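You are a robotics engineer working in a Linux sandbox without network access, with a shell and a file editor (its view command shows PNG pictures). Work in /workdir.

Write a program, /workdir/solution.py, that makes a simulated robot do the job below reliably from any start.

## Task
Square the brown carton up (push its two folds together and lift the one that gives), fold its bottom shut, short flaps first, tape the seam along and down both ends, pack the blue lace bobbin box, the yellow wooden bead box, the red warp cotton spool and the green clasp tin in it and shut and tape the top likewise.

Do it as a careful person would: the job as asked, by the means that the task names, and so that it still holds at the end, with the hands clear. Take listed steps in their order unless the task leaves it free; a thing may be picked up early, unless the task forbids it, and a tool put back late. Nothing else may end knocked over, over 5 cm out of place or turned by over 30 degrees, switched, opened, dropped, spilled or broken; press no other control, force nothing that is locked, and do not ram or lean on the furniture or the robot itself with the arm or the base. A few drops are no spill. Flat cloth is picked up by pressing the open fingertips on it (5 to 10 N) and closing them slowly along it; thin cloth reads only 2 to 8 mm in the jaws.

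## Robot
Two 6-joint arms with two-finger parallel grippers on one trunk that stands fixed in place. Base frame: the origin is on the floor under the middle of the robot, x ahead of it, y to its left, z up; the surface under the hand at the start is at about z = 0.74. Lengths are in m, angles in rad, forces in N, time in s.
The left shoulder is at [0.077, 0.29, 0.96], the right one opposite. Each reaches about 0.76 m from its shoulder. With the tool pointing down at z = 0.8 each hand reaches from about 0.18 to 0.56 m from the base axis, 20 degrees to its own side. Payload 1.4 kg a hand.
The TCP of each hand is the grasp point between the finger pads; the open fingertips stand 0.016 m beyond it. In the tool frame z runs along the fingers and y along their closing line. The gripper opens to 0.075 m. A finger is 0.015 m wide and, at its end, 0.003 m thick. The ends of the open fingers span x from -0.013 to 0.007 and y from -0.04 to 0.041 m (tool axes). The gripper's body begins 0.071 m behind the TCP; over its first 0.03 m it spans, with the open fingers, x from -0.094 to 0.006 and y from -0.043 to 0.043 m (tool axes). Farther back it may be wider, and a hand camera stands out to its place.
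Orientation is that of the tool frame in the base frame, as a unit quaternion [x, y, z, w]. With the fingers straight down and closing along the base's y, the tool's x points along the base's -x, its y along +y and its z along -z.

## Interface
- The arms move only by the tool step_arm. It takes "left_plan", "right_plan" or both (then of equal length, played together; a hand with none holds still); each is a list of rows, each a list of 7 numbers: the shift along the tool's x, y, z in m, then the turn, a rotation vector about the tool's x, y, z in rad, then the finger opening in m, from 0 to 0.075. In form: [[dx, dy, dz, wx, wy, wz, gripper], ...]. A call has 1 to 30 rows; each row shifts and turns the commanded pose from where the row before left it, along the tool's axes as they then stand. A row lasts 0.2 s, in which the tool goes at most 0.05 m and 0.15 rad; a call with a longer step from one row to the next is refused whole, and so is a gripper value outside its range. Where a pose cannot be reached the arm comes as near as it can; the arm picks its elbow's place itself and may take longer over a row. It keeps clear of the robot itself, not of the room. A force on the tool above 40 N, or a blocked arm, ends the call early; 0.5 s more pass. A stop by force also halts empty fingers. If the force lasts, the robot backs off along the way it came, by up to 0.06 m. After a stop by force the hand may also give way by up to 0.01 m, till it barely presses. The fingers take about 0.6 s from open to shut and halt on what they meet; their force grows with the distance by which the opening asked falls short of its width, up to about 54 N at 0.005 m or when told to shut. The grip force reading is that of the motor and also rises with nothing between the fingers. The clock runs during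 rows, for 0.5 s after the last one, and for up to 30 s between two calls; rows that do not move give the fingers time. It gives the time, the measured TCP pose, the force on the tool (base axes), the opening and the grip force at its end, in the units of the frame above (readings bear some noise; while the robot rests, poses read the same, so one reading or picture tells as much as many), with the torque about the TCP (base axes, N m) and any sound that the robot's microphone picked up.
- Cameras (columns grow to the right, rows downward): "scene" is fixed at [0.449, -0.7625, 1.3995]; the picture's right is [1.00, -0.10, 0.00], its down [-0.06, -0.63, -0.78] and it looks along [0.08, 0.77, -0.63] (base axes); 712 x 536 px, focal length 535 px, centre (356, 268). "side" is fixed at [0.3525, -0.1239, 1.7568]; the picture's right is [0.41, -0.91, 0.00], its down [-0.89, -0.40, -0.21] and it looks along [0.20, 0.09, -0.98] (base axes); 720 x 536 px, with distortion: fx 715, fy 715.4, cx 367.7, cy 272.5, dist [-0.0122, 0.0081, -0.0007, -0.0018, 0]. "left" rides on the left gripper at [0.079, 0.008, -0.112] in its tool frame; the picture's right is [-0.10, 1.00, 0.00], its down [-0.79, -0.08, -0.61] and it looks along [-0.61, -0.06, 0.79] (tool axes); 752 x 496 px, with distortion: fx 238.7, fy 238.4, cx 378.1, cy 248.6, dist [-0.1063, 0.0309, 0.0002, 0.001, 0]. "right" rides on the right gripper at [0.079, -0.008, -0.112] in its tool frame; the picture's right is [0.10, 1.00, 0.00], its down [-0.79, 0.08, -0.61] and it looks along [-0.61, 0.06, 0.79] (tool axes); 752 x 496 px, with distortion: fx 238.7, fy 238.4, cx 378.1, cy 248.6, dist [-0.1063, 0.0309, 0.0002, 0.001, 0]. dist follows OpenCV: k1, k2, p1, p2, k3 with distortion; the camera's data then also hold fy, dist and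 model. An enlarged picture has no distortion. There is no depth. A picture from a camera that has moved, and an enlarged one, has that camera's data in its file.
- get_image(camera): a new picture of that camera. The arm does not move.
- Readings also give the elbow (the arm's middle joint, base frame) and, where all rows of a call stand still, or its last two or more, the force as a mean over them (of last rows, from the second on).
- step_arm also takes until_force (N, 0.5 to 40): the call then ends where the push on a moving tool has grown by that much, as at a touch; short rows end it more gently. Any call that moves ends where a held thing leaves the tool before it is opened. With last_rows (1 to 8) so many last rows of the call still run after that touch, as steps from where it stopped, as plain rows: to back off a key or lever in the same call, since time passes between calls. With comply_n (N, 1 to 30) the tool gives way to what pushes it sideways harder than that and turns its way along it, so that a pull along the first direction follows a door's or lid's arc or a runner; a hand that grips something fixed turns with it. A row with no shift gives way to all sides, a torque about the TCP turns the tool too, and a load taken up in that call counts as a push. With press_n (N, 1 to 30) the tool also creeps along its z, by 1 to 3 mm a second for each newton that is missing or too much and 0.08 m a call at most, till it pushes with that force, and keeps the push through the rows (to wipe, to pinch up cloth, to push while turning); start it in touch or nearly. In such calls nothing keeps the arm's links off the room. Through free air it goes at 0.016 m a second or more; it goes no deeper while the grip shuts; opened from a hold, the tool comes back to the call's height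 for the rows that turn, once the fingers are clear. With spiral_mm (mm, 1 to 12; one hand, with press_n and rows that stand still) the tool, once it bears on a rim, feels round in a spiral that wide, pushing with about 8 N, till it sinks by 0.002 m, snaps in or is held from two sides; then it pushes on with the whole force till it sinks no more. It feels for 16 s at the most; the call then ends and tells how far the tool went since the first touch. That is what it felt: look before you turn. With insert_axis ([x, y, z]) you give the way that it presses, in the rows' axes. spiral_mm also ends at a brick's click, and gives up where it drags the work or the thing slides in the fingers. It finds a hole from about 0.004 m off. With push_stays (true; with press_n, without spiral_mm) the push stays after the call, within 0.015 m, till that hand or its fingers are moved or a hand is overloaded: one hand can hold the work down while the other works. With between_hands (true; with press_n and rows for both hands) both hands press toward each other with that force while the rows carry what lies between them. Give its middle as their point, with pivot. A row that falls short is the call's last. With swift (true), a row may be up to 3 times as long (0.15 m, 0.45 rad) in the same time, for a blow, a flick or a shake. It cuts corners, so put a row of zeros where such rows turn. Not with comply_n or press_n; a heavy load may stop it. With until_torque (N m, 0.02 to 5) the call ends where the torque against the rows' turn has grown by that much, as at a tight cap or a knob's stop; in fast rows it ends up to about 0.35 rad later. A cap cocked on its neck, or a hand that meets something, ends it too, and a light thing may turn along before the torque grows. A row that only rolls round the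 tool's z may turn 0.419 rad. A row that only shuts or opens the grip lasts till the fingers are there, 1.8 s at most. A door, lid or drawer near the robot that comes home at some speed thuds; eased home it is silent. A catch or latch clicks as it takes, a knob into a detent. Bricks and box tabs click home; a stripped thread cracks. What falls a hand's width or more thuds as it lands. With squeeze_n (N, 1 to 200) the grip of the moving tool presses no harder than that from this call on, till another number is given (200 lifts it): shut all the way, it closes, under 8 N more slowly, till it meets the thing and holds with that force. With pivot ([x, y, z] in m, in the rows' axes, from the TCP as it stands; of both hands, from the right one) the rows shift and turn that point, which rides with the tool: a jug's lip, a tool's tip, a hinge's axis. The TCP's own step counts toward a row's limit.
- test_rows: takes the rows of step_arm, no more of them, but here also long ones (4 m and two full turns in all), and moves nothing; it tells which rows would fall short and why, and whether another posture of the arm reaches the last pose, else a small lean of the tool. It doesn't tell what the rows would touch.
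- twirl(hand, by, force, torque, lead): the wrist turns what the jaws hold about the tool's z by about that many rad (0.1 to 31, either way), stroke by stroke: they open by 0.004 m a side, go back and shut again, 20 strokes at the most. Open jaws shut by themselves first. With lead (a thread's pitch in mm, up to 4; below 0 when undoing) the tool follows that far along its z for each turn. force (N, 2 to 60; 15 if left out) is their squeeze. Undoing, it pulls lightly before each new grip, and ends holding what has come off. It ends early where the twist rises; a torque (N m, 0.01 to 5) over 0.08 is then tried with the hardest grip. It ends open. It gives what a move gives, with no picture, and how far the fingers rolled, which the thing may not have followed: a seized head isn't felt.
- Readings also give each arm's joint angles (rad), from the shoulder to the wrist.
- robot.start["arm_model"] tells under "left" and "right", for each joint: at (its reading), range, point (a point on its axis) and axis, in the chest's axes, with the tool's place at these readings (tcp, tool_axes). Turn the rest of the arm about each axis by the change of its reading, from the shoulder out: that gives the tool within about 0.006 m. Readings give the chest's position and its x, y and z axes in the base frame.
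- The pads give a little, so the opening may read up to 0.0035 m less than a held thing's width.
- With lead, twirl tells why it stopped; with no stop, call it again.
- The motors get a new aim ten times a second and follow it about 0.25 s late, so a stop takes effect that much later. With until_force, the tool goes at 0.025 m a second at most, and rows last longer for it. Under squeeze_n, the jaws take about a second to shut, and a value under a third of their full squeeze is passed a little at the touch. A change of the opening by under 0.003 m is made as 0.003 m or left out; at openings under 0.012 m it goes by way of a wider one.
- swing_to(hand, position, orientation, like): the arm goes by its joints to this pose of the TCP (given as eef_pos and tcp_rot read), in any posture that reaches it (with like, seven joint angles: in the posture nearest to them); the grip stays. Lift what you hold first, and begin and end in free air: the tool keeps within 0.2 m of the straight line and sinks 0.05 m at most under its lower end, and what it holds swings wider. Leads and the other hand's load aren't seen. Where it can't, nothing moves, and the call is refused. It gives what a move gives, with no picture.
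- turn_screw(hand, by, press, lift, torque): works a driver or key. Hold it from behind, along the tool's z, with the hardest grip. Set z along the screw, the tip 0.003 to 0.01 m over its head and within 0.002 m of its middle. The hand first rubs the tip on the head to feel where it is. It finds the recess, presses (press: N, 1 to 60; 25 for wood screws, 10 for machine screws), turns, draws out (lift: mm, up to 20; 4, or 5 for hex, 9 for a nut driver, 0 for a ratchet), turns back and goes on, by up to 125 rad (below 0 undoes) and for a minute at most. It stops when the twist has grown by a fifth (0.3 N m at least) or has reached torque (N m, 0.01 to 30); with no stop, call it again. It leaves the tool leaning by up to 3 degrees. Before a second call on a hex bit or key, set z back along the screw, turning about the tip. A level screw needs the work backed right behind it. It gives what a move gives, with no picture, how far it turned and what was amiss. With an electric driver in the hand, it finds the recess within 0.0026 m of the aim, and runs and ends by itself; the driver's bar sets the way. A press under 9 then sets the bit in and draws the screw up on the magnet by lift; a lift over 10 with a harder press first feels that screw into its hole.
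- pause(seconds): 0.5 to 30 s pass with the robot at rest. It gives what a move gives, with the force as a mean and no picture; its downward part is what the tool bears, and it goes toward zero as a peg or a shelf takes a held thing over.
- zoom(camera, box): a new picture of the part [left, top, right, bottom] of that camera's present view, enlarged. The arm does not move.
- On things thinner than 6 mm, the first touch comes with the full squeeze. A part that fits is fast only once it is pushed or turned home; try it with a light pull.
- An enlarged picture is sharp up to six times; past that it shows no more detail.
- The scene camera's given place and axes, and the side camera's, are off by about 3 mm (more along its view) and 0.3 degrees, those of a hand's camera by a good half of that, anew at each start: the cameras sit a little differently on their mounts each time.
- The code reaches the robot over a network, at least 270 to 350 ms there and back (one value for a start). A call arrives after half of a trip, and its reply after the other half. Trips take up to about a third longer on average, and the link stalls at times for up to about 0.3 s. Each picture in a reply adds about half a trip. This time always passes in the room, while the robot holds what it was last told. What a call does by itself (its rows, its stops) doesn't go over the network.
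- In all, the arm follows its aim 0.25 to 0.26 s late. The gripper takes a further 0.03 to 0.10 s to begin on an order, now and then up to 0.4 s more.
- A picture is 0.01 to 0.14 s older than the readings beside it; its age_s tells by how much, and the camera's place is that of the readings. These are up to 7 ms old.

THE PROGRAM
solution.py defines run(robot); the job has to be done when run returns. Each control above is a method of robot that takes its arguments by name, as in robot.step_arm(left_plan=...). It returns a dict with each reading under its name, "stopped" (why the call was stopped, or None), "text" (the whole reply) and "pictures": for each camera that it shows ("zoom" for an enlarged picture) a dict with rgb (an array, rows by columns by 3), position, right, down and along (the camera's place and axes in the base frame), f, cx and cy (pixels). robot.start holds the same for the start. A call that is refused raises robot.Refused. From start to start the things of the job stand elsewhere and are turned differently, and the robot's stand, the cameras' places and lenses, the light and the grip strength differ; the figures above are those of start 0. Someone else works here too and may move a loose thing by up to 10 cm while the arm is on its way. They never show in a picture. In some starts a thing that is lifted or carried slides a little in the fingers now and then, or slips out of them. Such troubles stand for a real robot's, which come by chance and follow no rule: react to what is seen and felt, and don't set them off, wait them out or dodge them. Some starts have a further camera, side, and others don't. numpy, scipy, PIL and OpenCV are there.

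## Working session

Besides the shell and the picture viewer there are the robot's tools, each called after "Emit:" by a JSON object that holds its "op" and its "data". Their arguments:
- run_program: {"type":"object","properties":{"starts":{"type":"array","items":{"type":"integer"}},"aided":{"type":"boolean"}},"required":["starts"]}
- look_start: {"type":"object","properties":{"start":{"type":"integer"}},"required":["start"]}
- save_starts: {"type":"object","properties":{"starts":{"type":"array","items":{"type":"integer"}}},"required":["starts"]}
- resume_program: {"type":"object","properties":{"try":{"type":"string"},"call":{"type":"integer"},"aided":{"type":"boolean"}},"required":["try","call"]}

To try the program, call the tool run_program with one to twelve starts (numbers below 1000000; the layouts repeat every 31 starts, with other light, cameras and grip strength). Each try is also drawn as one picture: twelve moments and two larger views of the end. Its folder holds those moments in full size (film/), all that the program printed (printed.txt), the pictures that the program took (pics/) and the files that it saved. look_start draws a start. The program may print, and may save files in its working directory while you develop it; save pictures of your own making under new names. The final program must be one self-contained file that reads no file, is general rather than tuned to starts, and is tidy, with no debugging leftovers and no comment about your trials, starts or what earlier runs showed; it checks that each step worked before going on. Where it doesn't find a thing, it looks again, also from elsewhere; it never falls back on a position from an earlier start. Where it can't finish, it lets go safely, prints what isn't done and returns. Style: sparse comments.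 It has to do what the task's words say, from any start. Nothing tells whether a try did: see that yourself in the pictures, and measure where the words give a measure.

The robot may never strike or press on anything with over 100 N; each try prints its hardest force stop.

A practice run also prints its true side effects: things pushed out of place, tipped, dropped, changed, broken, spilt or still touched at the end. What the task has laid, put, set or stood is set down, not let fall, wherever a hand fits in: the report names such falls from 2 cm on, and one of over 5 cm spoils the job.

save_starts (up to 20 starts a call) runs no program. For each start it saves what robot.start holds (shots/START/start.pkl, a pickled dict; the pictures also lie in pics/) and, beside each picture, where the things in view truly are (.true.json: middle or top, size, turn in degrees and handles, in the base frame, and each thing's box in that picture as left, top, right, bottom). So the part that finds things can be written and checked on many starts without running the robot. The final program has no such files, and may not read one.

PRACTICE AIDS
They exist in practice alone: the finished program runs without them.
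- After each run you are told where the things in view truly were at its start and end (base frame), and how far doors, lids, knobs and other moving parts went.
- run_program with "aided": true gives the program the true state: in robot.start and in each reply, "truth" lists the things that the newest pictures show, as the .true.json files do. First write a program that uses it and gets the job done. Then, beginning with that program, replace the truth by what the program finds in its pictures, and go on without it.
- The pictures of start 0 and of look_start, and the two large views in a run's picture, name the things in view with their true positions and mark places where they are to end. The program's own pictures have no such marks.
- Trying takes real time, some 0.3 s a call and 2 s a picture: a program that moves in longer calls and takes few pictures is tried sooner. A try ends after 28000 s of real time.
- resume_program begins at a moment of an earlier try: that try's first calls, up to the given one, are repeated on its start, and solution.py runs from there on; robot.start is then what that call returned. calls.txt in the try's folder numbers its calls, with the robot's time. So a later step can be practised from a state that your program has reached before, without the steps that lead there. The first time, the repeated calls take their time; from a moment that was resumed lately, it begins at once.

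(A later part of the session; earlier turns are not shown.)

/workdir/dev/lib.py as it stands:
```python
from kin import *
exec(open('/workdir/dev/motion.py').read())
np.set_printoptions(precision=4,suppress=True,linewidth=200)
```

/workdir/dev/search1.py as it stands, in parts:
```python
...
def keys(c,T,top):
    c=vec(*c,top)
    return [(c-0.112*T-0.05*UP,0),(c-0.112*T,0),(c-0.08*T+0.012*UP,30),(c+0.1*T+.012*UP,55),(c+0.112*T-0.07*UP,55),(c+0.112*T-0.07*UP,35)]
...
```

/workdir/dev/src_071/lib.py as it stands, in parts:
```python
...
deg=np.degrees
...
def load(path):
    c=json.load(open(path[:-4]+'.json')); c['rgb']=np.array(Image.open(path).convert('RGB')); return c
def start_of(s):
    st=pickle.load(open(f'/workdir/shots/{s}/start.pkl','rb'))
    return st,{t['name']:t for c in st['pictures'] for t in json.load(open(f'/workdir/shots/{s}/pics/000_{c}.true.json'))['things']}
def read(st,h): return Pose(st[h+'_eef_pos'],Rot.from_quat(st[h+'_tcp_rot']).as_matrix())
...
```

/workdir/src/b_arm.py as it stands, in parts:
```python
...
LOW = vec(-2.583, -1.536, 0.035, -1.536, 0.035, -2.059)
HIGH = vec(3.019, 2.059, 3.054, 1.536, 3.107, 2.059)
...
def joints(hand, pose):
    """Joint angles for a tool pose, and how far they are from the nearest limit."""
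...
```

View /workdir/runs/072_start17/film.png

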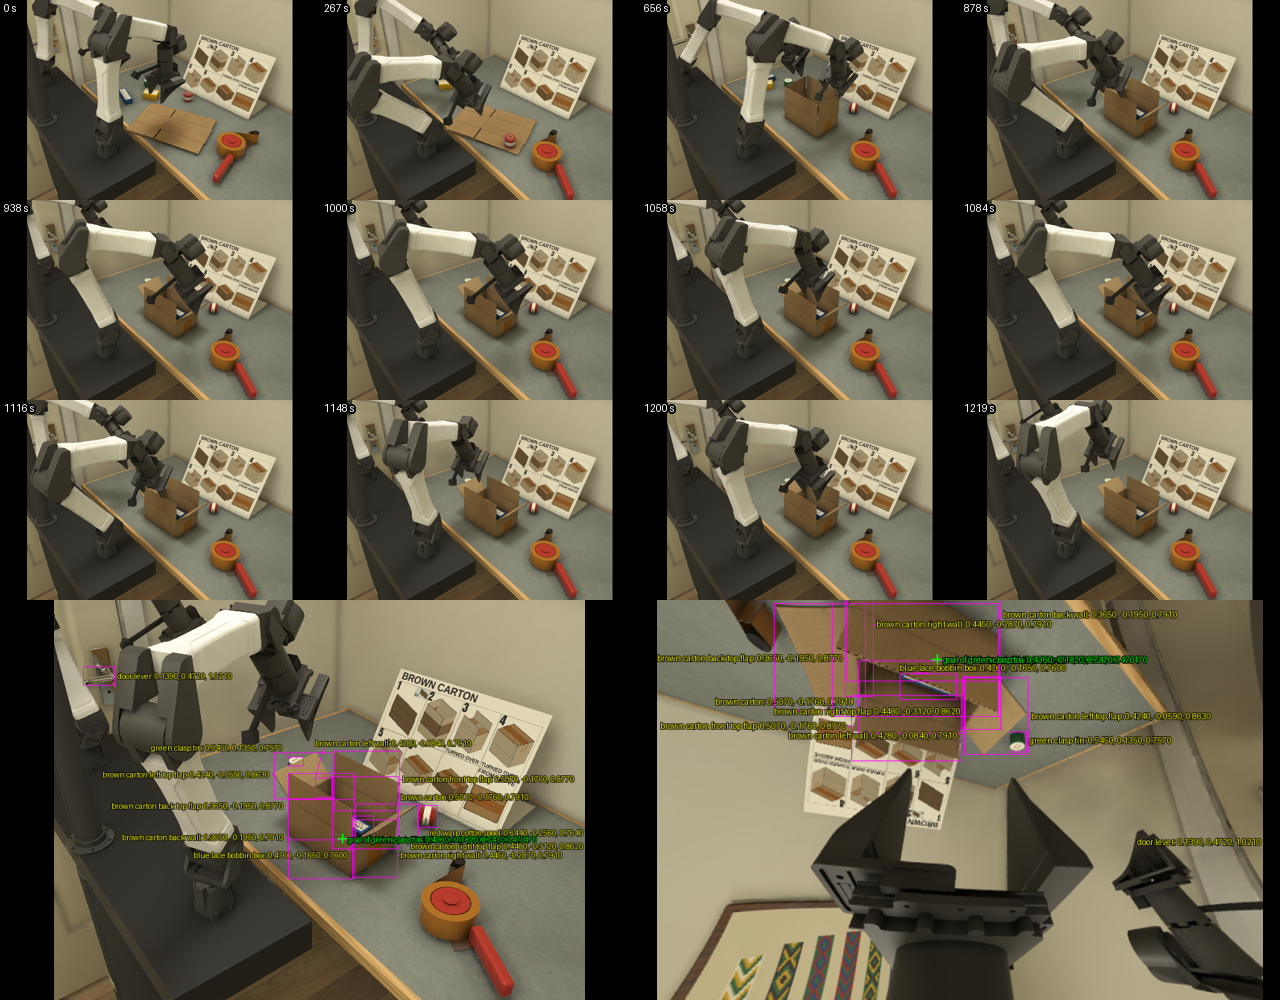

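```bash
cd /workdir/src; cat a_base.py b_arm.py
```

```text
import re

import numpy as np
import cv2
from scipy import ndimage
from scipy.linalg import block_diag
from scipy.optimize import differential_evolution
from scipy.spatial import ConvexHull
from scipy.spatial.transform import Rotation as Rot

TABLE = 0.74
UP = np.array([0.0, 0.0, 1.0])
HANDS = ('left', 'right')
OPEN = 0.075
TIP = 0.016
rad = np.radians


class Trouble(Exception):
    pass


def other(hand):
    return HANDS[hand == 'left']


def vec(*a):
    return np.array(a, float)


def unit(v):
    v = np.asarray(v, float)
    return v / np.linalg.norm(v)


def rot(axis, angle):
    return Rot.from_rotvec(unit(axis) * angle).as_matrix()


def frame(z, x):
    """Tool axes with the fingers along z and the camera side as near to x as can be."""
    z = unit(z)
    x = unit(np.asarray(x, float) - z * (z @ x))
    return np.column_stack([x, np.cross(z, x), z])


def heading(a):
    return vec(np.cos(a), np.sin(a), 0)


def bearing(v):
    return np.arctan2(v[1], v[0])


def wrap(a, period=2 * np.pi):
    return (a + period / 2) % period - period / 2


def mix(a, b, angle):
    return np.cos(angle) * a + np.sin(angle) * b


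def cheapest(cost, *bounds):
    found = differential_evolution(lambda x: cost(*x), bounds, popsize=9, maxiter=30, tol=0.02, seed=0, polish=False)
    return found.x, found.fun


class Pose:
    def __init__(self, p, R):
        self.p = np.array(p, float)
        self.R = np.array(R, float)

    def __mul__(self, o):
        return Pose(self.p + self.R @ o.p, self.R @ o.R)

    def __call__(self, x):
        return np.asarray(x, float) @ self.R.T + self.p

    def inv(self):
        return Pose(-self.R.T @ self.p, self.R.T)

    def shifted(self, d):
        return Pose(self.p + d, self.R)

    def back(self, d):
        return Pose(self.p - d * self.R[:, 2], self.R)

    def turned(self, axis, angle, about=None):
        r = rot(axis, angle)
        c = self.p if about is None else np.asarray(about, float)
        return Pose(c + r @ (self.p - c), r @ self.R)

    def toward(self, o, t):
        w = Rot.from_matrix(self.R.T @ o.R).as_rotvec()
        return Pose(self.p + t * (o.p - self.p), self.R @ Rot.from_rotvec(t * w).as_matrix())

    def gap(self, o):
        return np.linalg.norm(o.p - self.p), Rot.from_matrix(self.R.T @ o.R).magnitude()

    def near(self, o, distance, degrees):
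        return (np.array(self.gap(o)) < (distance, rad(degrees))).all()

    @property
    def yaw(self):
        return bearing(self.R[:, 0])


def flat_pose(p, yaw):
    return Pose(p, rot(UP, yaw))


def on_table(x):
    return flat_pose((x[0], x[1], TABLE), x[2])


def numbers(pose):
    return vec(pose.p[0], pose.p[1], pose.yaw)


def tip_pose(tip, z, x):
    return Pose(tip, frame(z, x)).back(TIP)


# ---------------------------------------------------------------- arms

SIDE = {'left': -1, 'right': 1}
UPPER, FORE, CRANK = 0.264, np.hypot(0.245, 0.06), np.arctan2(0.06, 0.245)
LINK, REACH, OFFSET = 0.074, 0.1663, 0.044
LOW = vec(-2.583, -1.536, 0.035, -1.536, 0.035, -2.059)
HIGH = vec(3.019, 2.059, 3.054, 1.536, 3.107, 2.059)
STIFFNESS = vec(320, 320, 320, 18, 12, 10)
LEVEL = np.array([[0, 0, 1], [0, 1, 0], [-1, 0, 0.0]])


def shoulder(hand):
    return vec(0.06, -0.3 * SIDE[hand], 0.96)


def rot_y(a):
    c, s = np.cos(a), np.sin(a)
    return np.array([[c, 0, s], [0, 1, 0], [-s, 0, c]])


def rot_z(a):
    c, s = np.cos(a), np.sin(a)
    return np.array([[c, -s, 0], [s, c, 0], [0, 0, 1]])


def joints(hand, pose):
    """Joint angles for a tool pose, and how far they are from the nearest limit."""
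    s = SIDE[hand]
    w = pose((-OFFSET, 0, -REACH)) - shoulder(hand)
    azimuth = bearing(w)
    local = rot_z(-azimuth) @ pose.R
    z = local[:, 2]
    yaw = np.arcsin(np.clip(z[1], -1, 1))
    pitch = wrap(np.arctan2(-z[2], z[0]) - 1) + 1
    roll = bearing(((rot_y(pitch) @ rot_z(yaw) @ LEVEL).T @ local)[:, 0])
    a, b = np.hypot(w[0], w[1]) - 0.02 - LINK * np.cos(pitch), w[2] + LINK * np.sin(pitch)
    d = np.hypot(a, b)
    bend = np.arccos(np.clip((d * d - UPPER ** 2 - FORE ** 2) / (2 * UPPER * FORE), -1, 0.98))
    lean = np.arctan2(a, b) - np.arctan2(FORE * np.sin(bend), UPPER + FORE * np.cos(bend))
    q = vec(s * azimuth, lean, bend + CRANK, pitch - lean - bend - CRANK + np.pi / 2, np.pi / 2 - s * yaw, s * roll)
    return q, min((q - LOW).min(), (HIGH - q).min(), 8 * (UPPER + FORE - 0.008 - d))


def chain(hand, q):
    """Elbow, pitch joint, wrist and tool pose for joint angles."""
    s = SIDE[hand]
    pitch = q[1] + q[2] + q[3] - np.pi / 2
    out = heading(s * q[0])
    elbow = shoulder(hand) + 0.02 * out + UPPER * mix(UP, out, q[1])
    knuckle = elbow + FORE * mix(UP, out, q[1] + q[2] - CRANK)
    wrist = knuckle + LINK * mix(out, -UP, pitch)
    R = rot_z(s * q[0]) @ rot_y(pitch) @ rot_z(s * (np.pi / 2 - q[4])) @ LEVEL @ rot_z(s * q[5])
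    return elbow, knuckle, wrist, Pose(wrist + R @ (OFFSET, 0, REACH), R)


def tool(hand, q):
    return chain(hand, q)[3]


def margin(hand, poses):
    return min(joints(hand, p)[1] for p in poses)


def eased(hand, pose, room=rad(8)):
    """The pose, pitched about the fingertips as little as it takes to lie well within reach."""
    across = np.cross(UP, pose.p - shoulder(hand))
    options = [pose.turned(across, rad(a), pose((0, 0, TIP))) for a in sorted(range(-60, 61, 2), key=abs)]
    return max(options, key=lambda p: min(joints(hand, p)[1], room))


def within_reach(hand, pose):
    return pose if joints(hand, pose)[1] > rad(1) else eased(hand, pose, rad(2))


def leaning(hand, pose, force, at=None):
    """The command under which the soft arm, held at pose, pushes with force at a point."""
    q = joints(hand, pose)[0]
    local = pose.inv()(pose((0, 0, TIP)) if at is None else at)
    here = tool(hand, q)(local)
    torque = vec(*[(tool(hand, q + 1e-4 * e)(local) - here) @ force / 1e-4 for e in np.eye(6)])
    return tool(hand, q + torque / STIFFNESS)


def actual(hand, pose, fault):
    """Where a hand truly is, given its reading and its faults: joint zeros, shoulder shift and tool shift."""
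    true = tool(hand, joints(hand, pose)[0] + fault[:6])
    return Pose(true(fault[9:]) + fault[6:9], true.R)


def nominal(hand, pose, fault):
    q = joints(hand, Pose(pose(-fault[9:]) - fault[6:9], pose.R))[0] - fault[:6]
    return tool(hand, np.clip(q, np.maximum(LOW + 0.025, vec(-9, -9, CRANK + 0.2, -9, -9, -9)), HIGH - 0.025))


class Arms:
    """Moves the hands by true poses."""

    def __init__(self, robot):
        self.robot = robot
        self.state = robot.start
        self.fault = {h: np.zeros(12) for h in HANDS}
        self.sent = {h: self.reading(h) for h in HANDS}
        self.cmd = dict(self.sent)
        self.grip = {h: OPEN for h in HANDS}
        self.astray = set()
        self.held = {}
        self.heard = ''

    def reading(self, hand):
        return Pose(self.state[hand + '_eef_pos'], Rot.from_quat(self.state[hand + '_tcp_rot']).as_matrix())

    def read(self, hand):
        return actual(hand, self.reading(hand), self.fault[hand])

    def force(self, hand):
        return np.array(self.state[hand + '_ft_force'])

    def opening(self, hand):
        return self.state[hand + '_opening']

    def correct(self, hand, fault):
        self.fault[hand] = fault
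        self.cmd[hand] = actual(hand, self.sent[hand], fault)

    def send(self, track, **options):
        plans = {}
        for h, poses in track.items():
            steps = [a.inv() * b for a, b in zip([self.sent[h]] + poses, poses)]
            plans[h + '_plan'] = [[*map(float, s.p), *map(float, Rot.from_matrix(s.R).as_rotvec()), float(self.grip[h])]
                                  for s in steps]
        self.state = self.robot.step_arm(**plans, **options)
        self.sent.update({h: poses[-1] for h, poses in track.items()})
        stopped = self.state['stopped']
        self.heard += self.state.get('heard') or ''
        for h in HANDS:
            if stopped or h + ' hand out of reach' in self.state['text']:
                self.sent[h] = self.reading(h)
                self.astray.add(h)
            self.cmd[h] = actual(h, self.sent[h], self.fault[h])
        for h, (name, width, _, _) in list(self.held.items()):
            if self.opening(h) < width - 0.012 or f'({h} hand): the held thing left' in str(stopped):
                del self.held[h]
                raise Trouble(f'the {name} slipped from the fingers')
        if 'would meet the other arm' in self.state['text']:
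            raise Trouble('the arms came too close')
        return stopped

    def play(self, track, loose=False, **options):
        """With a loose hold, as on a flap, the rows go on once after the thing has left the fingers."""
        while count := min(30, max(map(len, track.values()))):
            stopped = self.send({h: t[:count] for h, t in track.items()}, **options)
            if stopped:
                row = re.search(r'row (\d+).*held thing left', stopped)
                if not (loose and row):
                    raise Trouble(f'an arm was stopped ({stopped})')
                loose, count = False, int(row[1]) - 1
            track = {h: t[count:] for h, t in track.items()}
            if stopped or 'out of reach' in self.state['text']:
                track = {h: [self.sent[h].toward(p, k / 3) for p in t[:1] for k in (1, 2)] + t for h, t in track.items()}

    def follow(self, ways, between, step, turn, grip, rest, **options):
        self.grip.update(grip or {})
        for h in grip or {}:
            ways.setdefault(h, [self.cmd[h]])
        track, last = {h: [self.sent[h]] for h in ways}, dict(self.cmd)
        for k in range(max(map(len, ways.values()))):
            goals = {h: within_reach(h, w[min(k, len(w) - 1)]) for h, w in ways.items()}
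            legs = {h: between(h, last[h], goals[h]) for h in ways}
            n = 1
            while True:
                rows = {h: track[h][-1:] + [nominal(h, leg(i / n), self.fault[h]) for i in range(1, n + 1)] for h, leg in legs.items()}
                worst = max(max(d / step, a / turn) for r in rows.values() for d, a in map(Pose.gap, r, r[1:]))
                if worst <= 1.0001:
                    break
                if n > 150:
                    raise Trouble('no smooth way for an arm')
                n = max(n + 1, int(n * worst))
            last = goals
            for h in ways:
                track[h] += rows[h][1:]
        self.play({h: t[1:] + t[-1:] * rest for h, t in track.items()}, **options)

    @staticmethod
    def ways(left, right):
        return {h: [w] if isinstance(w, Pose) else list(w) for h, w in zip(HANDS, (left, right)) if w is not None}

    def move(self, left=None, right=None, step=0.025, turn=0.12, grip=None, rest=0, **options):
        """Straight legs through the given poses; both hands keep in step."""
        self.follow(self.ways(left, right), lambda h, a, b: lambda t: a.toward(b, t), step, turn, grip, rest, **options)

    def travel(self, left=None, right=None, step=0.048, turn=0.145, grip=None, rest=0, **options):
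        """Like move, with each leg even in the joint angles."""
        def between(h, a, b):
            qa, qb = joints(h, a)[0], joints(h, b)[0]
            return lambda t: a if t == 0 else b if t == 1 else tool(h, qa + t * (qb - qa))
        self.follow(self.ways(left, right), between, step, turn, grip, rest, **options)

    def reset(self, hand, pose=None):
        """In free air: makes the robot's commanded pose a known one again, where the hand is or at a reading."""
        like = np.insert(joints(hand, pose)[0], 2, 0).tolist() if pose else list(self.state[hand + '_joint angles'])
        pose = pose or self.reading(hand)
        self.state = self.robot.swing_to(hand=hand, position=pose.p.tolist(), orientation=Rot.from_matrix(pose.R).as_quat().tolist(), like=like)
        self.sent[hand] = pose
        self.correct(hand, self.fault[hand])
        self.astray.discard(hand)

    def pause(self, seconds):
        self.state = self.robot.pause(seconds=seconds)

    def jaws(self, hand, opening, squeeze=200):
        self.move(grip={hand: opening}, rest=2, squeeze_n=squeeze)
```

```bash
cd /workdir/src; cat k_pack.py h_fold.py g_square.py
```

```text
# ---------------------------------------------------------------- packing

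STAGE = on_table((0.405, 0.055, rad(8)))
FLOOR = -0.099
# Where in the carton each item is lowered, and how far it is then slid along the seam.
SLOTS = dict(zip(ITEMS, ((0.012, 0.015, 0), (-0.014, 0.046, 0.011), (-0.012, -0.022, 0.015), (-0.004, -0.063, 0))))


def contents(A, *without):
    return [bounds(A.carton.pose * pose, SHAPES[name]) for name, pose in A.packed.items() if name not in without]


def plan_pack(A, name):
    """The right hand's grip that suits both the item where it lies and a free place in the carton."""
    length, width, height = ITEMS[name][1]
    *wish, slide = SLOTS[name]
    outside = room(A, name, 'carton') + A.carton.panels()[:8]
    inside = A.carton.panels()[:8] + contents(A)
    opening = min(OPEN, width + 0.024)
    corners = item_shape(name)
    rim = np.column_stack([np.vstack([corners, (corners + np.roll(corners, 2, axis=0)) / 2]), np.zeros(2 * len(corners))])

    def way(spin, pitch, depth, along, lean, x, y, swing):
        start = A.things[name].turned(UP, spin if name in ROUND else np.pi * round(spin / np.pi))
        grip = item_grip(name, pitch, depth, along * (length - width))
        slot = A.carton.pose * flat_pose((x, y, FLOOR), np.copysign(np.pi / 2, y) + swing)
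        end = slot.turned(slot.R[:, 0], lean)
        return slot, start * grip, end.shifted((slot.p[2] - end(corners)[:, 2].min()) * UP) * grip

    def cost(spin, pitch, depth, along, lean, x, y, swing):
        slot, pick, put = way(spin, pitch, depth, along, lean, x, y, swing)
        wishes = (0.018 - depth) / 0.02, along / 2, lean / 0.4, (x - wish[0]) / 0.03, (y - wish[1]) / 0.03, swing / 0.5
        gap = min(clear_of_box(placed(slot, rim), *box) for box in inside)
        return (np.square(wishes).sum() + max(0, 1 - gap / 0.012) ** 2
                + sum(hardship('right', pose, opening, outside, 0.012) for pose in (pick, pick.back(0.075)))
                + hardship('right', put.shifted(slide * A.carton.pose.R[:, 1]), width + 0.004, inside, 0.008))

    x, price = cheapest(cost, (-np.pi, np.pi), (-0.55, 0.65), (0.01, 0.02), (-0.8, 0.8), (-0.2, 0.2), (-0.03, 0.03), (-0.07, 0.07), (-0.3, 0.3))
    log('   pack', name, np.degrees(x[[0, 1, 4, 7]]).round(), x[[2, 3, 5, 6]], round(price, 2))
    return price, *way(*x), opening


def over_carton(A, pose):
    return eased('right', A.carton.pose * pose.shifted(0.195 * UP), rad(3))


def find_packed(A, name, *guesses):
    """Looks for the item on the carton's floor, and notes its place if it is there."""
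    views = look_all(A)
    carton = A.carton.fitted(views)
    A.carton = carton if carton.support > 0.45 else A.carton
    hiding = [pose(CUBE * half) for pose, half in A.carton.panels()[:8] + contents(A, name)]
    parts = lambda x: [(s, paint, hiding) for s, paint, _ in moved(A.carton.pose * flat_pose((*x[:2], FLOOR), x[2]), SHAPES[name])]
    anywhere = np.mgrid[-0.04:0.04:4j, -0.07:0.07:5j, 0:2.4:1j if name in ROUND else 4j].reshape(3, -1).T
    for tries, enough in ([numbers(g) for g in guesses], 0.35), (anywhere, 0.45):
        fits = [Fit(views, parts, x, (0.012, 0.012, 1e-3 if name in ROUND else 0.2)).solve(24) for x in tries]
        fit = max(fits, key=lambda f: f.support, default=None)
        if fit:
            log('   packed', name, fit.x, round(fit.support, 2), int(fit.hits.sum()), true_of(A, name))
        if fit and fit.support > enough:
            A.packed[name] = flat_pose((*fit.x[:2], FLOOR), fit.x[2])
            return True
    return False


def shove(A, name, pose):
    """Pushes an item against the far wall, to leave room for the fingers beside it."""
    x, y, _ = pose.p
    half = ITEMS[name][1][1] / 2

    def at(x, height):
        return A.carton.pose * tip_pose((x, y, FLOOR + height), (0.1 + 4.5 * x, 0.15, -1), (0, -1, 0))

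    near, far = x - half - 0.014, 0.0685 - 2 * half - 0.001
    A.move(right=at(near, 0.06), grip={'right': 0})
    A.move(right=at(near, 0.012), step=0.015)
    A.move(right=[at(far, 0.012), at(far - 0.008, 0.012), at(0, 0.06)], step=0.01)
    return flat_pose((0.068 - half, y, FLOOR), np.pi / 2)


def pack(A, name):
    width = ITEMS[name][1][1]
    bring(A, PACKING, 0.035, 12)
    if name not in A.things:
        rest(A, 'left')
        go(A, room(A), right=over_carton(A, flat_pose((0, -0.02, FLOOR), np.pi / 2) * item_grip(name, 0.2, 0.015)))
        if find_packed(A, name):
            return
        seek(A, name)
    stage = free_place(A, name, STAGE, 0.02)
    if np.linalg.norm(A.things[name].p - stage.p) > 0.04 or plan_pack(A, name)[0] > 1:
        shift_item(A, name, stage)
    rest(A, 'left')
    slot = put = None

    def plan():
        nonlocal slot, put
        price, slot, pick, put, opening = plan_pack(A, name)
        if price > 2.5 or np.linalg.norm(A.things[name].p - stage.p) > 0.06:
            raise Trouble(f'the {name} lies awkwardly')
        slot, put = [A.carton.pose.inv() * pose for pose in (slot, put)]
        return pick, opening

    pick = take(A, 'right', name, width, plan)
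    A.load['right'] = item_balls(name, pick.inv() * A.things[name])
    A.move(right=eased('right', pick.shifted(0.09 * UP), rad(3)))
    A.carton = approach(A, None, right=over_carton(A, put))
    box, slide = A.carton.pose, vec(0, SLOTS[name][2], 0)
    del A.things[name]
    A.move(right=[over_carton(A, put), box * put.shifted(0.05 * UP)], step=0.02)
    A.move(right=box * put.shifted(0.014 * UP), step=0.012)
    error = np.clip(A.read('right').p - A.cmd['right'].p, -0.004, 0.004)
    log('   lowering', error)
    A.move(right=[(box * put.shifted(d)).shifted(-0.7 * error) for d in (0, slide)], step=0.007, rest=1)
    del A.held['right']
    A.load['right'], slot = NOTHING, slot.shifted(slide)
    A.jaws('right', width + 0.006)
    A.move(right=box * put.shifted(slide).back(0.04), step=0.015)
    if not A.packed:
        slot = shove(A, name, slot)
    A.move(right=[eased('right', box * put.shifted(0.1 * UP), rad(3)), over_carton(A, put)])
    A.jaws('right', OPEN)
    if not find_packed(A, name, slot):
        raise Trouble(f'the {name} is not seen in the carton')


# ---------------------------------------------------------------- folding the flaps

TAPING = on_table((0.425, -0.145, rad(46)))


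def short_pose(box, hand, angle, gap=0.003, push=0.0, arm=0.043, opening=0.065):
    """The inner fingertip behind a short flap at that angle; the outer finger hangs outside the end wall."""
    s = -SIDE[hand]
    R = frame((np.tan(rad(30)), -s * np.tan(rad(20)), -1), -heading(rad(-10 * s)))
    flap = Pose((0, s * 0.1015, -0.003), rot((1, 0, 0), s * rad(angle)))
    tip = flap((0.015, s * gap, arm))
    pose = box * Pose(tip + s * R[:, 1] * opening / 2, R).back(TIP)
    return leaning(hand, pose, (box * flap).R @ (0, -s * push, 0), box(tip))


def spread(A):
    """Bends both short flaps outward, out of the way of the packing hand."""
    at = lambda h, *a, **k: short_pose(A.carton.pose, h, *a, **k)
    bend = lambda h, a, f: leaning(h, at(h, a, -0.003, -f, 0.052), -SIDE[h] * 3 * np.sin(rad(-a)) ** 2 * A.carton.pose.R[:, 1])
    approach(A, {h: 0.065 for h in HANDS}, **{h: at(h, 0, -0.028, arm=0.095) for h in HANDS})
    plan = (0, 0), (-10, 2.2), (-20, 3.5), (-35, 3.2), (-50, 3), (-70, 3), (-90, 3), (-60, 2), (-90, 3)
    A.move(*[[at(h, 0, -0.028, arm=0.052)] + [bend(h, a, f) for a, f in plan] for h in HANDS], step=0.012, rest=4)
    A.move(*[[at(h, a, -0.003, arm=0.052) for a in (-70, -45)] + [at(h, -20, -0.01, arm=0.095)] for h in HANDS], step=0.02)
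    A.carton.upper[2:] = rad(-40)


def fold_short(A, most):
    """Creases each short flap against its end wall, and with both in the fingers brings the carton to the taping place."""
    box, goal = A.carton.pose, A.carton.resting(TAPING, 0)
    at = lambda h, *a, **k: short_pose(box, h, *a, **k)
    pinch = 0.043 * np.sin(rad(most)) + 0.0042
    shut = lambda h, place: short_pose(place, h, most, 0.0015, opening=pinch)
    plan = (0, 0), (10, 2.5), (20, 4.2), (30, 3.8), (45, 3.5), (60, 3.2), (75, 3.2), (90, 3.3), (115, 3.5)
    against = [max(0, f * np.cos(rad(a))) for a, f in plan]
    if A.carton.upper[2:].min() < rad(-20):
        approach(A, {h: 0.065 for h in HANDS}, **{h: at(h, 0, 0.088, arm=0.02) for h in HANDS})
        A.move(*[[at(h, 0, 0.03, 1, 0.025), at(h, 0, push=2.5), at(h, 20, push=3.5), at(h, 35, push=3.5)] for h in HANDS], step=0.012)
        A.move(at('left', 0, 0.03), [at('right', 0, 0.03), at('right', 0, 0.03, arm=-0.012)], step=0.02)
        A.carton.upper[2:] = 0
    else:
        approach(A, {h: 0.065 for h in HANDS}, left=at('left', 0, 0.03), right=at('right', 0, 0.03, arm=-0.012))
    A.move([at('left', a, push=f) for a, f in plan], [at('right', 0, push=f, arm=-0.012) for f in against], step=0.01)
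    A.move(shut('left', box), at('right', 0, 0.02), grip={'left': pinch}, step=0.02, rest=3, squeeze_n=10, loose=True)
    A.move([leaning('left', shut('left', box), -f * box.R[:, 1]) for f in against], [at('right', a, push=f) for a, f in plan],
           step=0.01, loose=True)
    A.move(right=shut('right', box), grip={'right': pinch}, step=0.02, rest=3, squeeze_n=10, loose=True)
    A.carton, A.carton.upper[2:] = goal, rad(90)
    A.move(*[[shut(h, box.toward(goal.pose, k / 4)) for k in range(5)] for h in HANDS], step=0.01, rest=8, loose=True)
    box = goal.pose
    A.move(*[[at(h, a) for a in (115, 90, 70)] + [at(h, 70).back(0.05)] for h in HANDS], grip={h: 0.065 for h in HANDS},
           step=0.02, squeeze_n=200)


def long_pose(box, hand, angle, gap=0.004, push=0.0, arm=0.053, aside=0.0):
    """The shut fingertips behind a long flap at that angle: the left hand has the far flap, the right hand the near one."""
    s = -SIDE[hand]
    inward, across, roll = rad({'left': (40, -55, 160), 'right': (40, 20, 75)}[hand])
    flap = Pose((s * 0.0715, 0, 0), rot((0, 1, 0), -s * rad(angle)))
    pose = box * tip_pose(flap((s * gap, 0.02, arm)), (-s * np.tan(inward), np.tan(across), -1), heading(roll))
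    return leaning(hand, pose, (box * flap).R @ (-s * push, 0, 0) - s * aside * box.R[:, 0])


def fold_long(A):
    box = A.carton.pose
    at = lambda h, *a, **k: long_pose(box, h, *a, **k)
    plan = (0, 0), (10, 3.5), (20, 6), (30, 5.5), (45, 5), (60, 4.5), (75, 4.5), (90, 7)
    against = [f * np.cos(rad(a)) for a, f in plan]
    brace = lambda f: at('left', 0, push=f, arm=-0.006)
    approach(A, {h: 0 for h in HANDS}, left=at('left', 0, 0.03, arm=0), right=at('right', 0, 0.03))
    A.move([brace(f) for f in against[:2]], [at('right', a, push=f) for a, f in plan[:2]], step=0.01)
    # The flap can catch on the corner of a short one, and then needs a firmer push.
    for force in 6, 10, 14:
        A.move(brace(force), at('right', 25, push=force), step=0.01, rest=1)
        span = (A.read('left')((0, 0, TIP)) - A.read('right')((0, 0, TIP))) @ box.R[:, 0]
        log('   span', force, round(span, 4))
        if span < 0.138:
            break
    A.move([brace(f) for f in against[3:]], [at('right', a, push=f) for a, f in plan[3:]], step=0.01)
    A.move([at('left', 0, 0.02, arm=0), at('left', 0, 0.02)], at('right', 90, push=9, arm=0.045), step=0.02)
    A.move([at('left', a, push=f) for a, f in plan], [at('right', 90, push=9, arm=0.045, aside=0.6 * f) for f in against], step=0.01)
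    A.pause(2)
    log('   long tips', [box.inv()(A.read(h)((0, 0, TIP))) for h in HANDS])
    A.move(*[[at(h, a) for a in (90, 65, 40)] + [at(h, 30, 0.03)] for h in HANDS], step=0.015)
    A.carton.upper[:2] = rad(51)
    A.doubts = A.carton.variants([0, 1], 0)


# ---------------------------------------------------------------- squaring

SQUARING = on_table((0.45, -0.17, rad(3)))


def see_flat(A):
    if 'carton' not in A.things:
        seek(A, 'carton')
    step_back(A, A.things['carton'].p)
    spot(A, 'carton', *HANDS, *A.fixed)


def reach_flat(A, grip, **poses):
    go(A, room(A), grip, **poses)
    before = A.things['carton']
    if not spot(A, 'carton', *HANDS, *A.fixed):
        raise Trouble('the flat carton has moved')
    A.things['carton'] = before


def drag(A, goal):
    """Slides the flat carton under two fingertips."""
    start = A.things['carton']
    across = heading(np.pi / 2 + start.yaw - start.toward(goal, 0.5).yaw)
    spots = {h: start.inv()(start.p - SIDE[h] * 0.095 * across + 0.009 * UP) for h in HANDS}

    def pose(h, place, lift=0.0, over=0.0):
        out = unit((place(spots[h]) - shoulder(h)) * (1, 1, 0))
        beyond = over * unit(goal(spots[h]) - start(spots[h]))
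        return tip_pose(place(spots[h]) + lift * UP + beyond, mix(-UP, out, leans[h]), -out)

    leans = {h: rad(10) for h in HANDS}
    for h in HANDS:
        while leans[h] < rad(40) and margin(h, [pose(h, p, lift) for p in (start, goal) for lift in (0, 0.06)]) < rad(8):
            leans[h] += rad(4)

    reach_flat(A, {h: 0 for h in HANDS}, **{h: pose(h, start, 0.05) for h in HANDS})
    A.move(*[pose(h, start, 0.002) for h in HANDS])
    A.move(*[[pose(h, start)] * 5 + [pose(h, start.toward(goal, k / 4)) for k in range(1, 5)] + [pose(h, goal, 0, 0.012)]
             for h in HANDS], step=0.009, press_n=7)
    A.move(*[pose(h, goal, 0.06) for h in HANDS])
    for h in HANDS:
        A.reset(h)
    A.things['carton'] = goal


def square(A):
    """The left hand stops the left fold, the right hand pushes the right one and lifts it over."""
    flat = A.things['carton']
    v, u = flat.R[:, 0], -flat.R[:, 1]
    origin = flat.p - 0.07 * u
    fold_error = 0.0

    def blocker(gap, lift=0.0, tilt=27, push=0.0):
        pose = tip_pose(origin - (gap + 0.103) * u + (lift + 0.001) * UP, mix(-UP, u, rad(tilt)), -v)
        return leaning('left', pose, push * (u - 0.3 * UP))

    def lifter(angle, lean=0, push=0.0, down=0.0, lift=0.0, gap=0.0):
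        fold = origin + (0.1 + gap + fold_error) * u + (0.006 + lift) * UP + 0.14 * mix(u, UP, rad(angle))
        z = mix(-UP, u, rad(lean))
        pose = tip_pose(fold + 0.011 * z + 0.0142 * mix(u, UP, rad(lean)), z, u)
        return leaning('right', pose, -push * u - down * UP, fold)

    def squeeze(*rows):
        A.move([blocker(0.01, -0.003, push=0.65 * f) for _, _, f in rows], [lifter(*row) for row in rows], step=0.012, turn=0.05)
        return np.linalg.norm(A.read('right')((-0.013, 0, 0.01)) - A.read('left')((0, 0, TIP)))

    reach_flat(A, {'left': 0, 'right': 0.045}, left=blocker(0.012, 0.05), right=lifter(2, lift=0.05, gap=0.012))
    A.feel(left=blocker(0.012), right=lifter(2, gap=0.012))
    for lean in -10, -14, -7:
        A.move(blocker(0.012, -0.003), lifter(2, lean, gap=0.012, lift=0.003))
        A.move(right=lifter(2, lean, gap=-0.038 - fold_error, lift=0.003), step=0.008, rest=1)
        fold_error += (A.read('right').p - lifter(2, lean).p) @ u
        shut = squeeze((2, lean, 7), (2, lean, 15), (3, lean, 20))
        closer = shut - squeeze((7, lean, 23), (7, lean - 6, 23), (8, lean + 4, 23), (16, lean, 21), (26, lean, 17), (36, lean, 11))
        log('   closer', fold_error, closer)
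        if 0.002 < closer < 0.03:
            break
        if closer > 0.03:
            raise Trouble('the fold slipped from the finger')
        squeeze((26, lean, 10), (14, lean, 10), (4, lean, 8), (3, lean, 0))
        A.move(blocker(0.022, 0.002), lifter(2, lean, gap=0.02, lift=0.01), step=0.012)
    else:
        raise Trouble('the carton does not open')
    squeeze((45, -5, 7))
    plan = (55, -3, 6, 1), (65, 2, 5.5, 3), (75, 8, 5, 6), (85, 12, 4.5, 8)
    A.move(blocker(0.012, -0.002, 36), [lifter(*row) for row in plan], step=0.015)
    A.move([blocker(0.05, 0.03, 40), blocker(0.13, 0.2, 20)], step=0.04)
    plan = (95, 15, 3.5, 9), (105, 18, 2.5, 9), (115, 20, 1.5, 9), (125, 20, 1, 8), (134, 20, 1, 9)
    A.move(right=[lifter(*row) for row in plan], step=0.012)
    A.pause(4)
    plan = (130, 5), (115, 5), (100, 4), (90, 2)
    A.move(right=[lifter(a, 20, 1, down) for a, down in plan] + [lifter(85, lift=0.06, gap=0.02)], step=0.015)
    del A.things['carton']
    A.carton = Carton(Pose(origin + fold_error * u - 0.05 * v + 0.0715 * UP, frame(-v, UP)))
```

```bash
cd /workdir; sed -n 1,80p src/dev.py; cat > /tmp/t2.py <<'E'
import pickle
r=pickle.load(open('/workdir/runs/072_start17/rec.pkl','rb'))
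print(type(r),len(r)); print(type(r[0]), r[0].keys() if isinstance(r[0],dict) else [type(x) for x in r[0]])
E
python3 /tmp/t2.py
```

```text
# ---- dev only
import pickle, base64, zlib
np.set_printoptions(precision=4, suppress=True, linewidth=200)
LOG = open('log.txt', 'w')
REC = []


def log(*a):
    print(*a, file=LOG, flush=True)


class Proxy:
    def __init__(self, robot, n=0):
        self._r = robot
        self.n = n
        self.start = robot.start
        self.Refused = robot.Refused
        self.truth = {}; self.now = {}
        self._take(robot.start)

    def _take(self, r):
        t = r.get('truth')
        if t:
            t = t['things'] if isinstance(t, dict) else t
            self.now = {x['name']: x for x in t}
            self.truth.update(self.now)

    def __getattr__(self, name):
        f = getattr(self._r, name)
        def call(**kw):
            r = f(**kw)
            self.n += 1
            self._take(r)
            return r
        return call


_send = Arms.send


def send(self, track, **options):
    for h, t in track.items():
        m = margin(h, t)
        if m < 0.026:
            k = int(np.argmin([joints(h, p)[1] for p in t]))
            log('   !!MARGIN', h, round(np.degrees(m), 1), 'call', self.robot.n + 1, 'row', k, np.round(np.degrees(joints(h, t[k])[0])))
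    n = max(map(len, track.values()))
    at = lambda h, k: actual(h, track[h][k], self.fault[h]) if h in track else self.cmd[h]
    apart = min((clear_of_balls(*[arm_balls(h, at(h, k), self.grip[h]) for h in HANDS]), k) for k in range(n))
    if apart[0] < 0.015:
        log('   !!APART', round(apart[0], 3), 'row', apart[1], 'of', n, 'call', self.robot.n + 1)
    aim = {h: actual(h, t[-1], self.fault[h]) for h, t in track.items()}
    try:
        return _send(self, track, **options)
    finally:
        report(self, track, aim)


def report(self, track, aim):
    REC.append((self.robot.n, {h: (c.p, c.R) for h, c in self.cmd.items()}, {k: v for k, v in self.state.items() if k != 'pictures'}))
    extra = [l[:110] for l in self.state['text'].split('\n') if not l.startswith(('time', 'left_', 'right_', 'chest', 'stops so')) and 'joints allow' not in l]
    for h in track:
        m = self.read(h)
        i = lambda v: ' '.join(f'{x:.0f}' for x in v)
        log(f"#{self.robot.n} t{self.state['time']:.0f} {h[0]} [{i(m.p * 1000)}] e[{i((m.p - aim[h].p) * 1000)}|"
            f"{i(np.degrees(Rot.from_matrix(m.R @ aim[h].R.T).as_rotvec()))}] F[{i(self.force(h))}] o{self.opening(h) * 1000:.1f}", extra or '')
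        extra = None


Arms.send = send


def show(arms, cam='scene', at=None, size=0.2):
    r = arms.robot
    if at is not None:
        c = CAMS[cam]
        q = np.array([c['right'], c['down'], c['along']]) @ (np.asarray(at) - c['position'])
        x, y, w = c['cx'] + c['f'] * q[0] / q[2], c['cy'] + c['f'] * q[1] / q[2], c['f'] * size / q[2]
        H, W = c['shape']
        x, y = np.clip(x, w, W - w), np.clip(y, 0.75 * w, H - 0.75 * w)
<class 'list'> 266
<class 'tuple'> [<class 'int'>, <class 'dict'>, <class 'dict'>]
```

```bash
cd /workdir; cat > /tmp/t2.py <<'E'
import pickle,numpy as np
exec(open('/workdir/src/lib.py').read())
r=pickle.load(open('/workdir/runs/072_start17/rec.pkl','rb'))
for n,cmd,st in r:
    if n in (47,48,50,51,72,73,79,81,82,83,84,85) or (st.get('stopped') and 'blocked' in st['stopped']):
        q=np.array(st['left_joint angles']); print(n, st['stopped'], deg(q).round(), deg(joints('left',read(st,'left'))[0]).round(), st['left_elbow'], [l[:400] for l in st['text'].split('\n') if 'reach' in l or 'allow' in l])
print(deg(LOW),deg(HIGH))
st=start_of(17)[0]
print([ (np.degrees(j['range']).round()) for j in st['arm_model']['left']['joints']] if 'joints' in st['arm_model']['left'] else st['arm_model']['left'])
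E
python3 /tmp/t2.py; grep -h -c blocked runs/07*/log.txt | tr '\n' ' '; grep blocked runs/07*/log.txt | grep -v SETBACK | cut -c1-200
```

```text
47 None [ 31.  70.   0.  36.  70.  85. -23.] [ 31.  70.  36.  70.  85. -23.] [0.289, 0.16, 1.0499] ["left joints allow a turn about the tool's z of: [1.571, -2.443]"]
48 None [ 32.  76.   0.  33.  66.  85. -23.] [ 32.  76.  33.  66.  85. -23.] [0.2948, 0.1549, 1.025] ["left joints allow a turn about the tool's z of: [1.571, -2.443]"]
50 None [ 32.  72.   0.  27.  77.  85. -23.] [ 32.  72.  27.  77.  85. -23.] [0.291, 0.158, 1.041] ["left joints allow a turn about the tool's z of: [1.571, -2.443]"]
51 stopped in row 7 (left hand): the arm was blocked; the commanded pose is now the measured one [19. 39.  0. 88. 47. 92. 15.] [19. 38. 88. 46. 92. 15.] [0.2352, 0.2411, 1.167] ["left joints allow a turn about the tool's z of: [2.443, -1.745]"]
72 None [ 32.  72.   0.  27.  76.  85. -24.] [ 32.  72.  27.  77.  85. -24.] [0.2889, 0.157, 1.0439] ["left joints allow a turn about the tool's z of: [1.571, -0.873]"]
73 None [19. 39.  0. 88. 48. 92. 17.] [19. 39. 88. 48. 92. 17.] [0.2349, 0.2411, 1.1671] ["left joints allow a turn about the tool's z of: [2.443, -1.745]"]
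79 None [35. 58.  0. 74. -4. 89. -2.] [35. 58. 74. -4. 89. -2.] [0.2598, 0.1611, 1.1] ["left joints allow a turn about the tool's z of: [1.92, -2.094]"]
81 None [35. 73.  0. 50.  6. 89. -2.] [35. 73. 50.  5. 89. -2.] [0.283, 0.145, 1.039] ["left joints allow a turn about the tool's z of: [1.92, -2.094]"]
82 None [35. 87.  0. 28. 16. 89. -2.] [35. 87. 28. 16. 89. -2.] [0.293, 0.1389, 0.973] ["left joints allow a turn about the tool's z of: [1.92, -2.094]"]
83 None [35. 86.  0. 27. 11. 89. -2.] [35. 86. 26. 11. 89. -2.] [0.2928, 0.1391, 0.978] ["left joints allow a turn about the tool's z of: [1.92, -2.094]"]
84 None [35. 81.  0. 25. 21. 89. -2.] [35. 81. 25. 21. 89. -2.] [0.2909, 0.141, 1.0019] ["left joints allow a turn about the tool's z of: [1.92, -2.094]"]
85 stopped in row 15 (left hand): the held thing left the tool; the commanded pose is now the measured one [ 31.  12.   0. 136.  26. 144.  73.] [ 31.  12. 136.  26. 144.  73.] [0.1229, 0.2611, 1.2181] ["left joints allow a turn about the tool's z of: [3.665, -0.698]"]
181 stopped in row 9 (left hand): the arm was blocked; the commanded pose is now the measured one [ 21.  -3.   0. 115.  34.  59. -34.] [ 21.  -3. 115.  34.  59. -34.] [0.0671, 0.297, 1.224] ["left joints allow a turn about the tool's z of: [1.396, -2.793]", "right joints allow a turn about the tool's z of: [2.443, -1.92]"]
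[-147.995   -88.0063    2.0054  -88.0063    2.0054 -117.972 ] [172.976  117.972  174.9813  88.0063 178.018  117.972 ]
{'at': [0.77056, 0.30281, 0.0, 1.58685, 1.25646, 1.56556, 0.76358], 'range': [[-2.58309, 3.01942], [-1.53589, 2.05949], [0.0, 0.0], [0.03491, 3.05433], [-1.53589, 1.53589], [0.03491, 3.10669], [-2.05949, 2.05949]], 'point': [[0.06, 0.3, -0.0409], [0.0743, 0.2861, 0.0], [0.0743, 0.2861, 0.0], [0.1308, 0.2312, 0.252], [0.3113, 0.0561, 0.2322], [0.3394, 0.0288, 0.158], [0.3108, 0.0563, 0.1229]], 'axis': [[0.0, 0.0, -1.0], [0.6965, 0.7176, 0.0], [0.0, 0.0, 0.0], [0.6965, 0.7176, 0.0], [0.6965, 0.7176, 0.0], [0.7176, -0.6965, -0.0044], [0.0068, 0.0006, 1.0]], 'slides': [False, False, False, False, False, False, False], 'tcp': [0.2659, 0.0565, -0.0078], 'tool_axes': [[-1.0, 0.007, 0.0067], [0.007, 1.0, -0.0007], [-0.0068, -0.0006, -1.0]]}
0 0 0 0 0 6 0 0 0 0 0 0 0 0 0 0 0 0 0 0 0 0 4 0 0 0 0 0 0 0 0 0 runs/070_start5/log.txt:#757 t1382 l [234 87 1001] e[-52 81 170|15 -9 -16] F[3 2 -0] o0.0 ['the left forearm leant on something, up to 56 N', 'hardest press of base, trunk or arm so far: 55 N', 'stopp
runs/070_start5/log.txt:#759 t1385 l [231 94 1006] e[25 -29 -53|1 1 0] F[2 3 -0] o8.0 ['the left forearm leant on something, up to 32 N', 'hardest press of base, trunk or arm so far: 55 N', 'stopped i
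runs/070_start5/log.txt:#770 t1404 l [242 88 982] e[-43 86 150|29 -7 -30] F[1 2 -1] o0.0 ['the left forearm leant on something, up to 65 N', 'hardest press of base, trunk or arm so far: 62 N', 'stoppe
runs/070_start5/log.txt:#772 t1407 l [233 87 993] e[27 -24 -58|1 1 -0] F[8 -2 1] o8.0 ['the left forearm leant on something, up to 65 N', 'hardest press of base, trunk or arm so far: 63 N', 'stopped i
runs/072_start17/log.txt:#51 t117 l [441 157 831] e[5 -3 1|-1 -2 -1] F[-4 2 -0] o49.3 ['stopped in row 7 (left hand): the arm was blocked; the commanded pose is now the measured one']
runs/072_start17/log.txt:#181 t343 l [363 108 986] e[2 1 -5|0 0 0] F[-2 0 -2] o75.0 ['stopped in row 9 (left hand): the arm was blocked; the commanded pose is now the measured one']
```

```bash
cd /workdir; for f in $(grep -l 'slipped from the fingers' runs/06[89]*/log.txt runs/07*/log.txt); do echo "== $f"; grep -B5 -A0 'slipped from the fingers' $f | cut -c1-170 | grep -v MARGIN; done | head -70; grep ' plan ' runs/07[12]*/log.txt | awk '{print $NF}' | sort -n | awk '{a[int($1*2)/2]++} END{for(k in a) print k,a[k]}' | sort -n | head -20 | tr '\n' ';'
```

```text
== runs/070_start7/log.txt
   spot green clasp tin [0.4043 0.053  0.4355] [0.404  0.0541 0.4355] 0.63 60 ([0.405, 0.05, 0.758], -6.0, 0)
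#491 t939 r [379 59 800] e[-0 -2 1|-0 -0 -0] F[-4 -5 1] o74.9 
#492 t941 r [397 54 770] e[-1 -3 2|-0 -0 -0] F[-3 -3 1] o74.9 
#493 t944 r [397 56 769] e[-1 -1 1|-0 -0 -0] F[1 1 0] o48.2 
#494 t946 r [397 53 858] e[-0 -2 -1|-0 -0 -0] F[-1 -2 -2] o33.6 ['stopped in row 4 (right hand): the held thing left the tool; the commanded pose is now the measured one'
!!SETBACK pack the green clasp tin slipped from the fingers
== runs/071_start11/log.txt
#168 t304 r [410 -596 797] e[-2 -1 3|-0 0 0] F[-3 3 1] o49.9 
#169 t306 r [419 -585 763] e[-1 -3 2|-1 0 0] F[-2 -4 6] o49.9 
#170 t308 r [418 -584 762] e[-2 -1 2|-0 1 0] F[-1 -2 5] o21.7 
#171 t309 r [420 -584 847] e[-6 8 -63|3 3 0] F[-0 0 -2] o0.0 ['stopped in row 5 (right hand): the held thing left the tool; the commanded pose is now the measured one']
!!SETBACK seal the gun slipped from the fingers
== runs/071_start9/log.txt
#48 t105 l [607 35 762] e[2 -1 1|-0 -0 0] F[-9 4 1] o67.2 
#49 t108 l [607 36 761] e[1 -0 1|-0 0 0] F[-5 2 0] o48.0 
#50 t109 l [604 35 822] e[-1 -0 -5|-0 0 -0] F[-1 1 -3] o48.0 
#51 t112 l [491 315 829] e[28 -23 2|-0 0 -5] F[-0 0 -1] o28.8 ['stopped in row 8 (left hand): the held thing left the tool; the commanded pose is now the measured one']
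!!SETBACK clear_table the green clasp tin slipped from the fingers
== runs/072_start17/log.txt
#83 t181 l [630 -111 788] e[11 -8 22|-3 -4 0] F[3 -2 6] o45.1 
#84 t183 l [622 -106 832] e[-0 1 -2|0 0 0] F[-6 3 1] o45.3 
#85 t188 l [342 244 845] e[-3 0 10|0 0 0] F[-0 1 -0] o16.0 ['stopped in row 15 (left hand): the held thing left the tool; the commanded pose is now the measured one']
!!SETBACK clear_table the red warp cotton spool slipped from the fingers
--
#124 t252 l [397 -124 817] e[-0 -0 3|-0 -0 -0] F[0 -1 -0] o0.0 
#124 t252 r [430 -315 815] e[-3 -0 -0|0 0 0] F[-0 1 0] o46.7 
   spot carton [ 0.4189 -0.2213  0.4209] [ 0.4198 -0.2218  0.4188] 0.53 292 None
#129 t255 l [396 -123 769] e[-1 0 4|-0 -0 -0] F[-1 1 4] o0.0 
#129 t255 r [433 -314 769] e[-0 0 2|0 -0 0] F[0 0 1] o0.0 
!!SETBACK open_up the red warp cotton spool slipped from the fingers
== runs/072_start20/log.txt
   spot green clasp tin [0.4465 0.1238 1.3365] [0.4456 0.125  1.3365] 0.7 71 ([0.451, 0.121, 0.757], 43.0, 0)
#455 t862 l [444 120 802] e[-1 -2 2|-0 0 -0] F[-0 -1 1] o67.9 
#456 t863 l [444 122 766] e[-2 -2 3|-0 0 -0] F[0 -0 1] o67.9 
#457 t866 l [444 122 765] e[-1 -1 1|0 0 -0] F[-1 0 2] o48.5 
#458 t868 l [445 122 831] e[0 -0 1|0 0 -0] F[-1 -0 -0] o32.0 ['stopped in row 3 (left hand): the held thing left the tool; the commanded pose is now the measured one']
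!!SETBACK pack the green clasp tin slipped from the fingers
== runs/072_start5/log.txt
#510 t895 r [387 69 800] e[-1 0 2|0 -0 -1] F[-3 -5 1] o75.0 
#511 t896 r [404 59 768] e[-0 -0 1|0 -0 -0] F[-0 0 1] o75.0 
#512 t900 r [404 59 768] e[-0 0 1|0 -0 -0] F[2 4 2] o48.3 
#513 t901 r [404 59 852] e[0 0 -6|-0 -0 -0] F[0 -1 -2] o48.3 
#514 t905 r [436 -37 1023] e[2 208 51|2 -9 34] F[-2 -0 0] o28.5 ['heard: thud', 'stopped in row 7 (right hand): the held thing left the tool; the commanded pose is now th
!!SETBACK pack the green clasp tin slipped from the fingers
0 274;0.5 20;1 11;1.5 1;2 6;2.5 2;3 2;3.5 6;4 2;4.5 4;5 5;5.5 2;6 1;6.5 3;7.5 2;8 2;9.5 2;10.5 2;11 2;11.5 1;
```

```bash
cd /workdir; for s in 10 23 20 21 18; do echo "== $s"; grep -E 'STEP (4|5|13|14)|!!SET|!!APART|span|taped|stopped' runs/072_start$s/log.txt | cut -c1-210; done; grep -h span runs/072*/log.txt | awk '{print $2,$3}' | tr '\n' ';'; grep -h seat runs/072*/log.txt | awk '{print $2}' | sort -n | head -8 | tr '\n' ' '
```

```text
== 10
==== STEP 4 fold the bottom shut t 185.9
   span 6 0.1286
==== STEP 5 tape the bottom t 255.3
   taped [0.379  0.4683 0.2118]
==== STEP 13 fold the top shut t 788.1
   span 6 0.1347
!!SETBACK shut a long flap stays up
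   span 6 0.1267
==== STEP 14 tape the top t 940.1
   taped [0.3807 0.4313 0.1718]
== 23
==== STEP 4 fold the bottom shut t 155.3
   span 6 0.1261
==== STEP 5 tape the bottom t 224.4
   taped [0.3843 0.4811 0.28  ]
#206 t369 l [285 66 870] e[10 8 36|0 -1 -2] F[0 -1 -2] o0.0 ['stopped in row 18 (right hand): the force on the tool passed its limit at 69 N (the readings are from after th']
!!SETBACK turn_over an arm was stopped (stopped in row 18 (right hand): the force on the tool passed its limit at 69 N (the readings are from after the stop); the commanded pose is now the measured one)
!!SETBACK pack the carton has moved
==== STEP 13 fold the top shut t 865.6
   span 6 0.1327
!!SETBACK shut a long flap stays up
   span 6 0.1272
==== STEP 14 tape the top t 1015.5
   taped [0.3933 0.4348 0.1972]
== 20
==== STEP 4 fold the bottom shut t 164.9
   span 6 0.1277
==== STEP 5 tape the bottom t 236.6
   taped [0.0169 0.0023 0.0087]
!!SETBACK seal the tape does not cover the seam and both ends
   taped [0.4128 0.4637 0.2289]
#458 t868 l [445 122 831] e[0 -0 1|0 0 -0] F[-1 -0 -0] o32.0 ['stopped in row 3 (left hand): the held thing left the tool; the commanded pose is now the measured one']
!!SETBACK pack the green clasp tin slipped from the fingers
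==== STEP 13 fold the top shut t 954.8
   span 6 0.1288
==== STEP 14 tape the top t 1036.5
   taped [0.4022 0.4726 0.2348]
== 21
==== STEP 4 fold the bottom shut t 164.4
   span 6 0.1279
==== STEP 5 tape the bottom t 236.0
   taped [0.3956 0.4654 0.2576]
!!SETBACK pack the carton has moved
==== STEP 13 fold the top shut t 858.0
   span 6 0.1286
==== STEP 14 tape the top t 940.7
   taped [0.3923 0.4627 0.2372]
== 18
==== STEP 4 fold the bottom shut t 278.0
   span 6 0.1281
==== STEP 5 tape the bottom t 348.7
   taped [0.403  0.4579 0.2203]
!!SETBACK pack the fingers missed the yellow wooden bead box
==== STEP 13 fold the top shut t 933.7
   span 6 0.1338
==== STEP 14 tape the top t 1013.6
   taped [0.3986 0.4039 0.2411]
6 0.1286;6 0.1347;6 0.1267;6 0.1283;6 0.1273;6 0.1281;6 0.1338;6 0.1277;6 0.1288;6 0.1279;6 0.1286;6 0.1287;6 0.1308;6 0.1261;6 0.1327;6 0.1272;6 0.1278;6 0.1325;6 0.1289;6 0.1313;6 0.1273;6 0.129;0.871 0.96 0.985 0.989 0.989 0.989 0.99 0.99 
```

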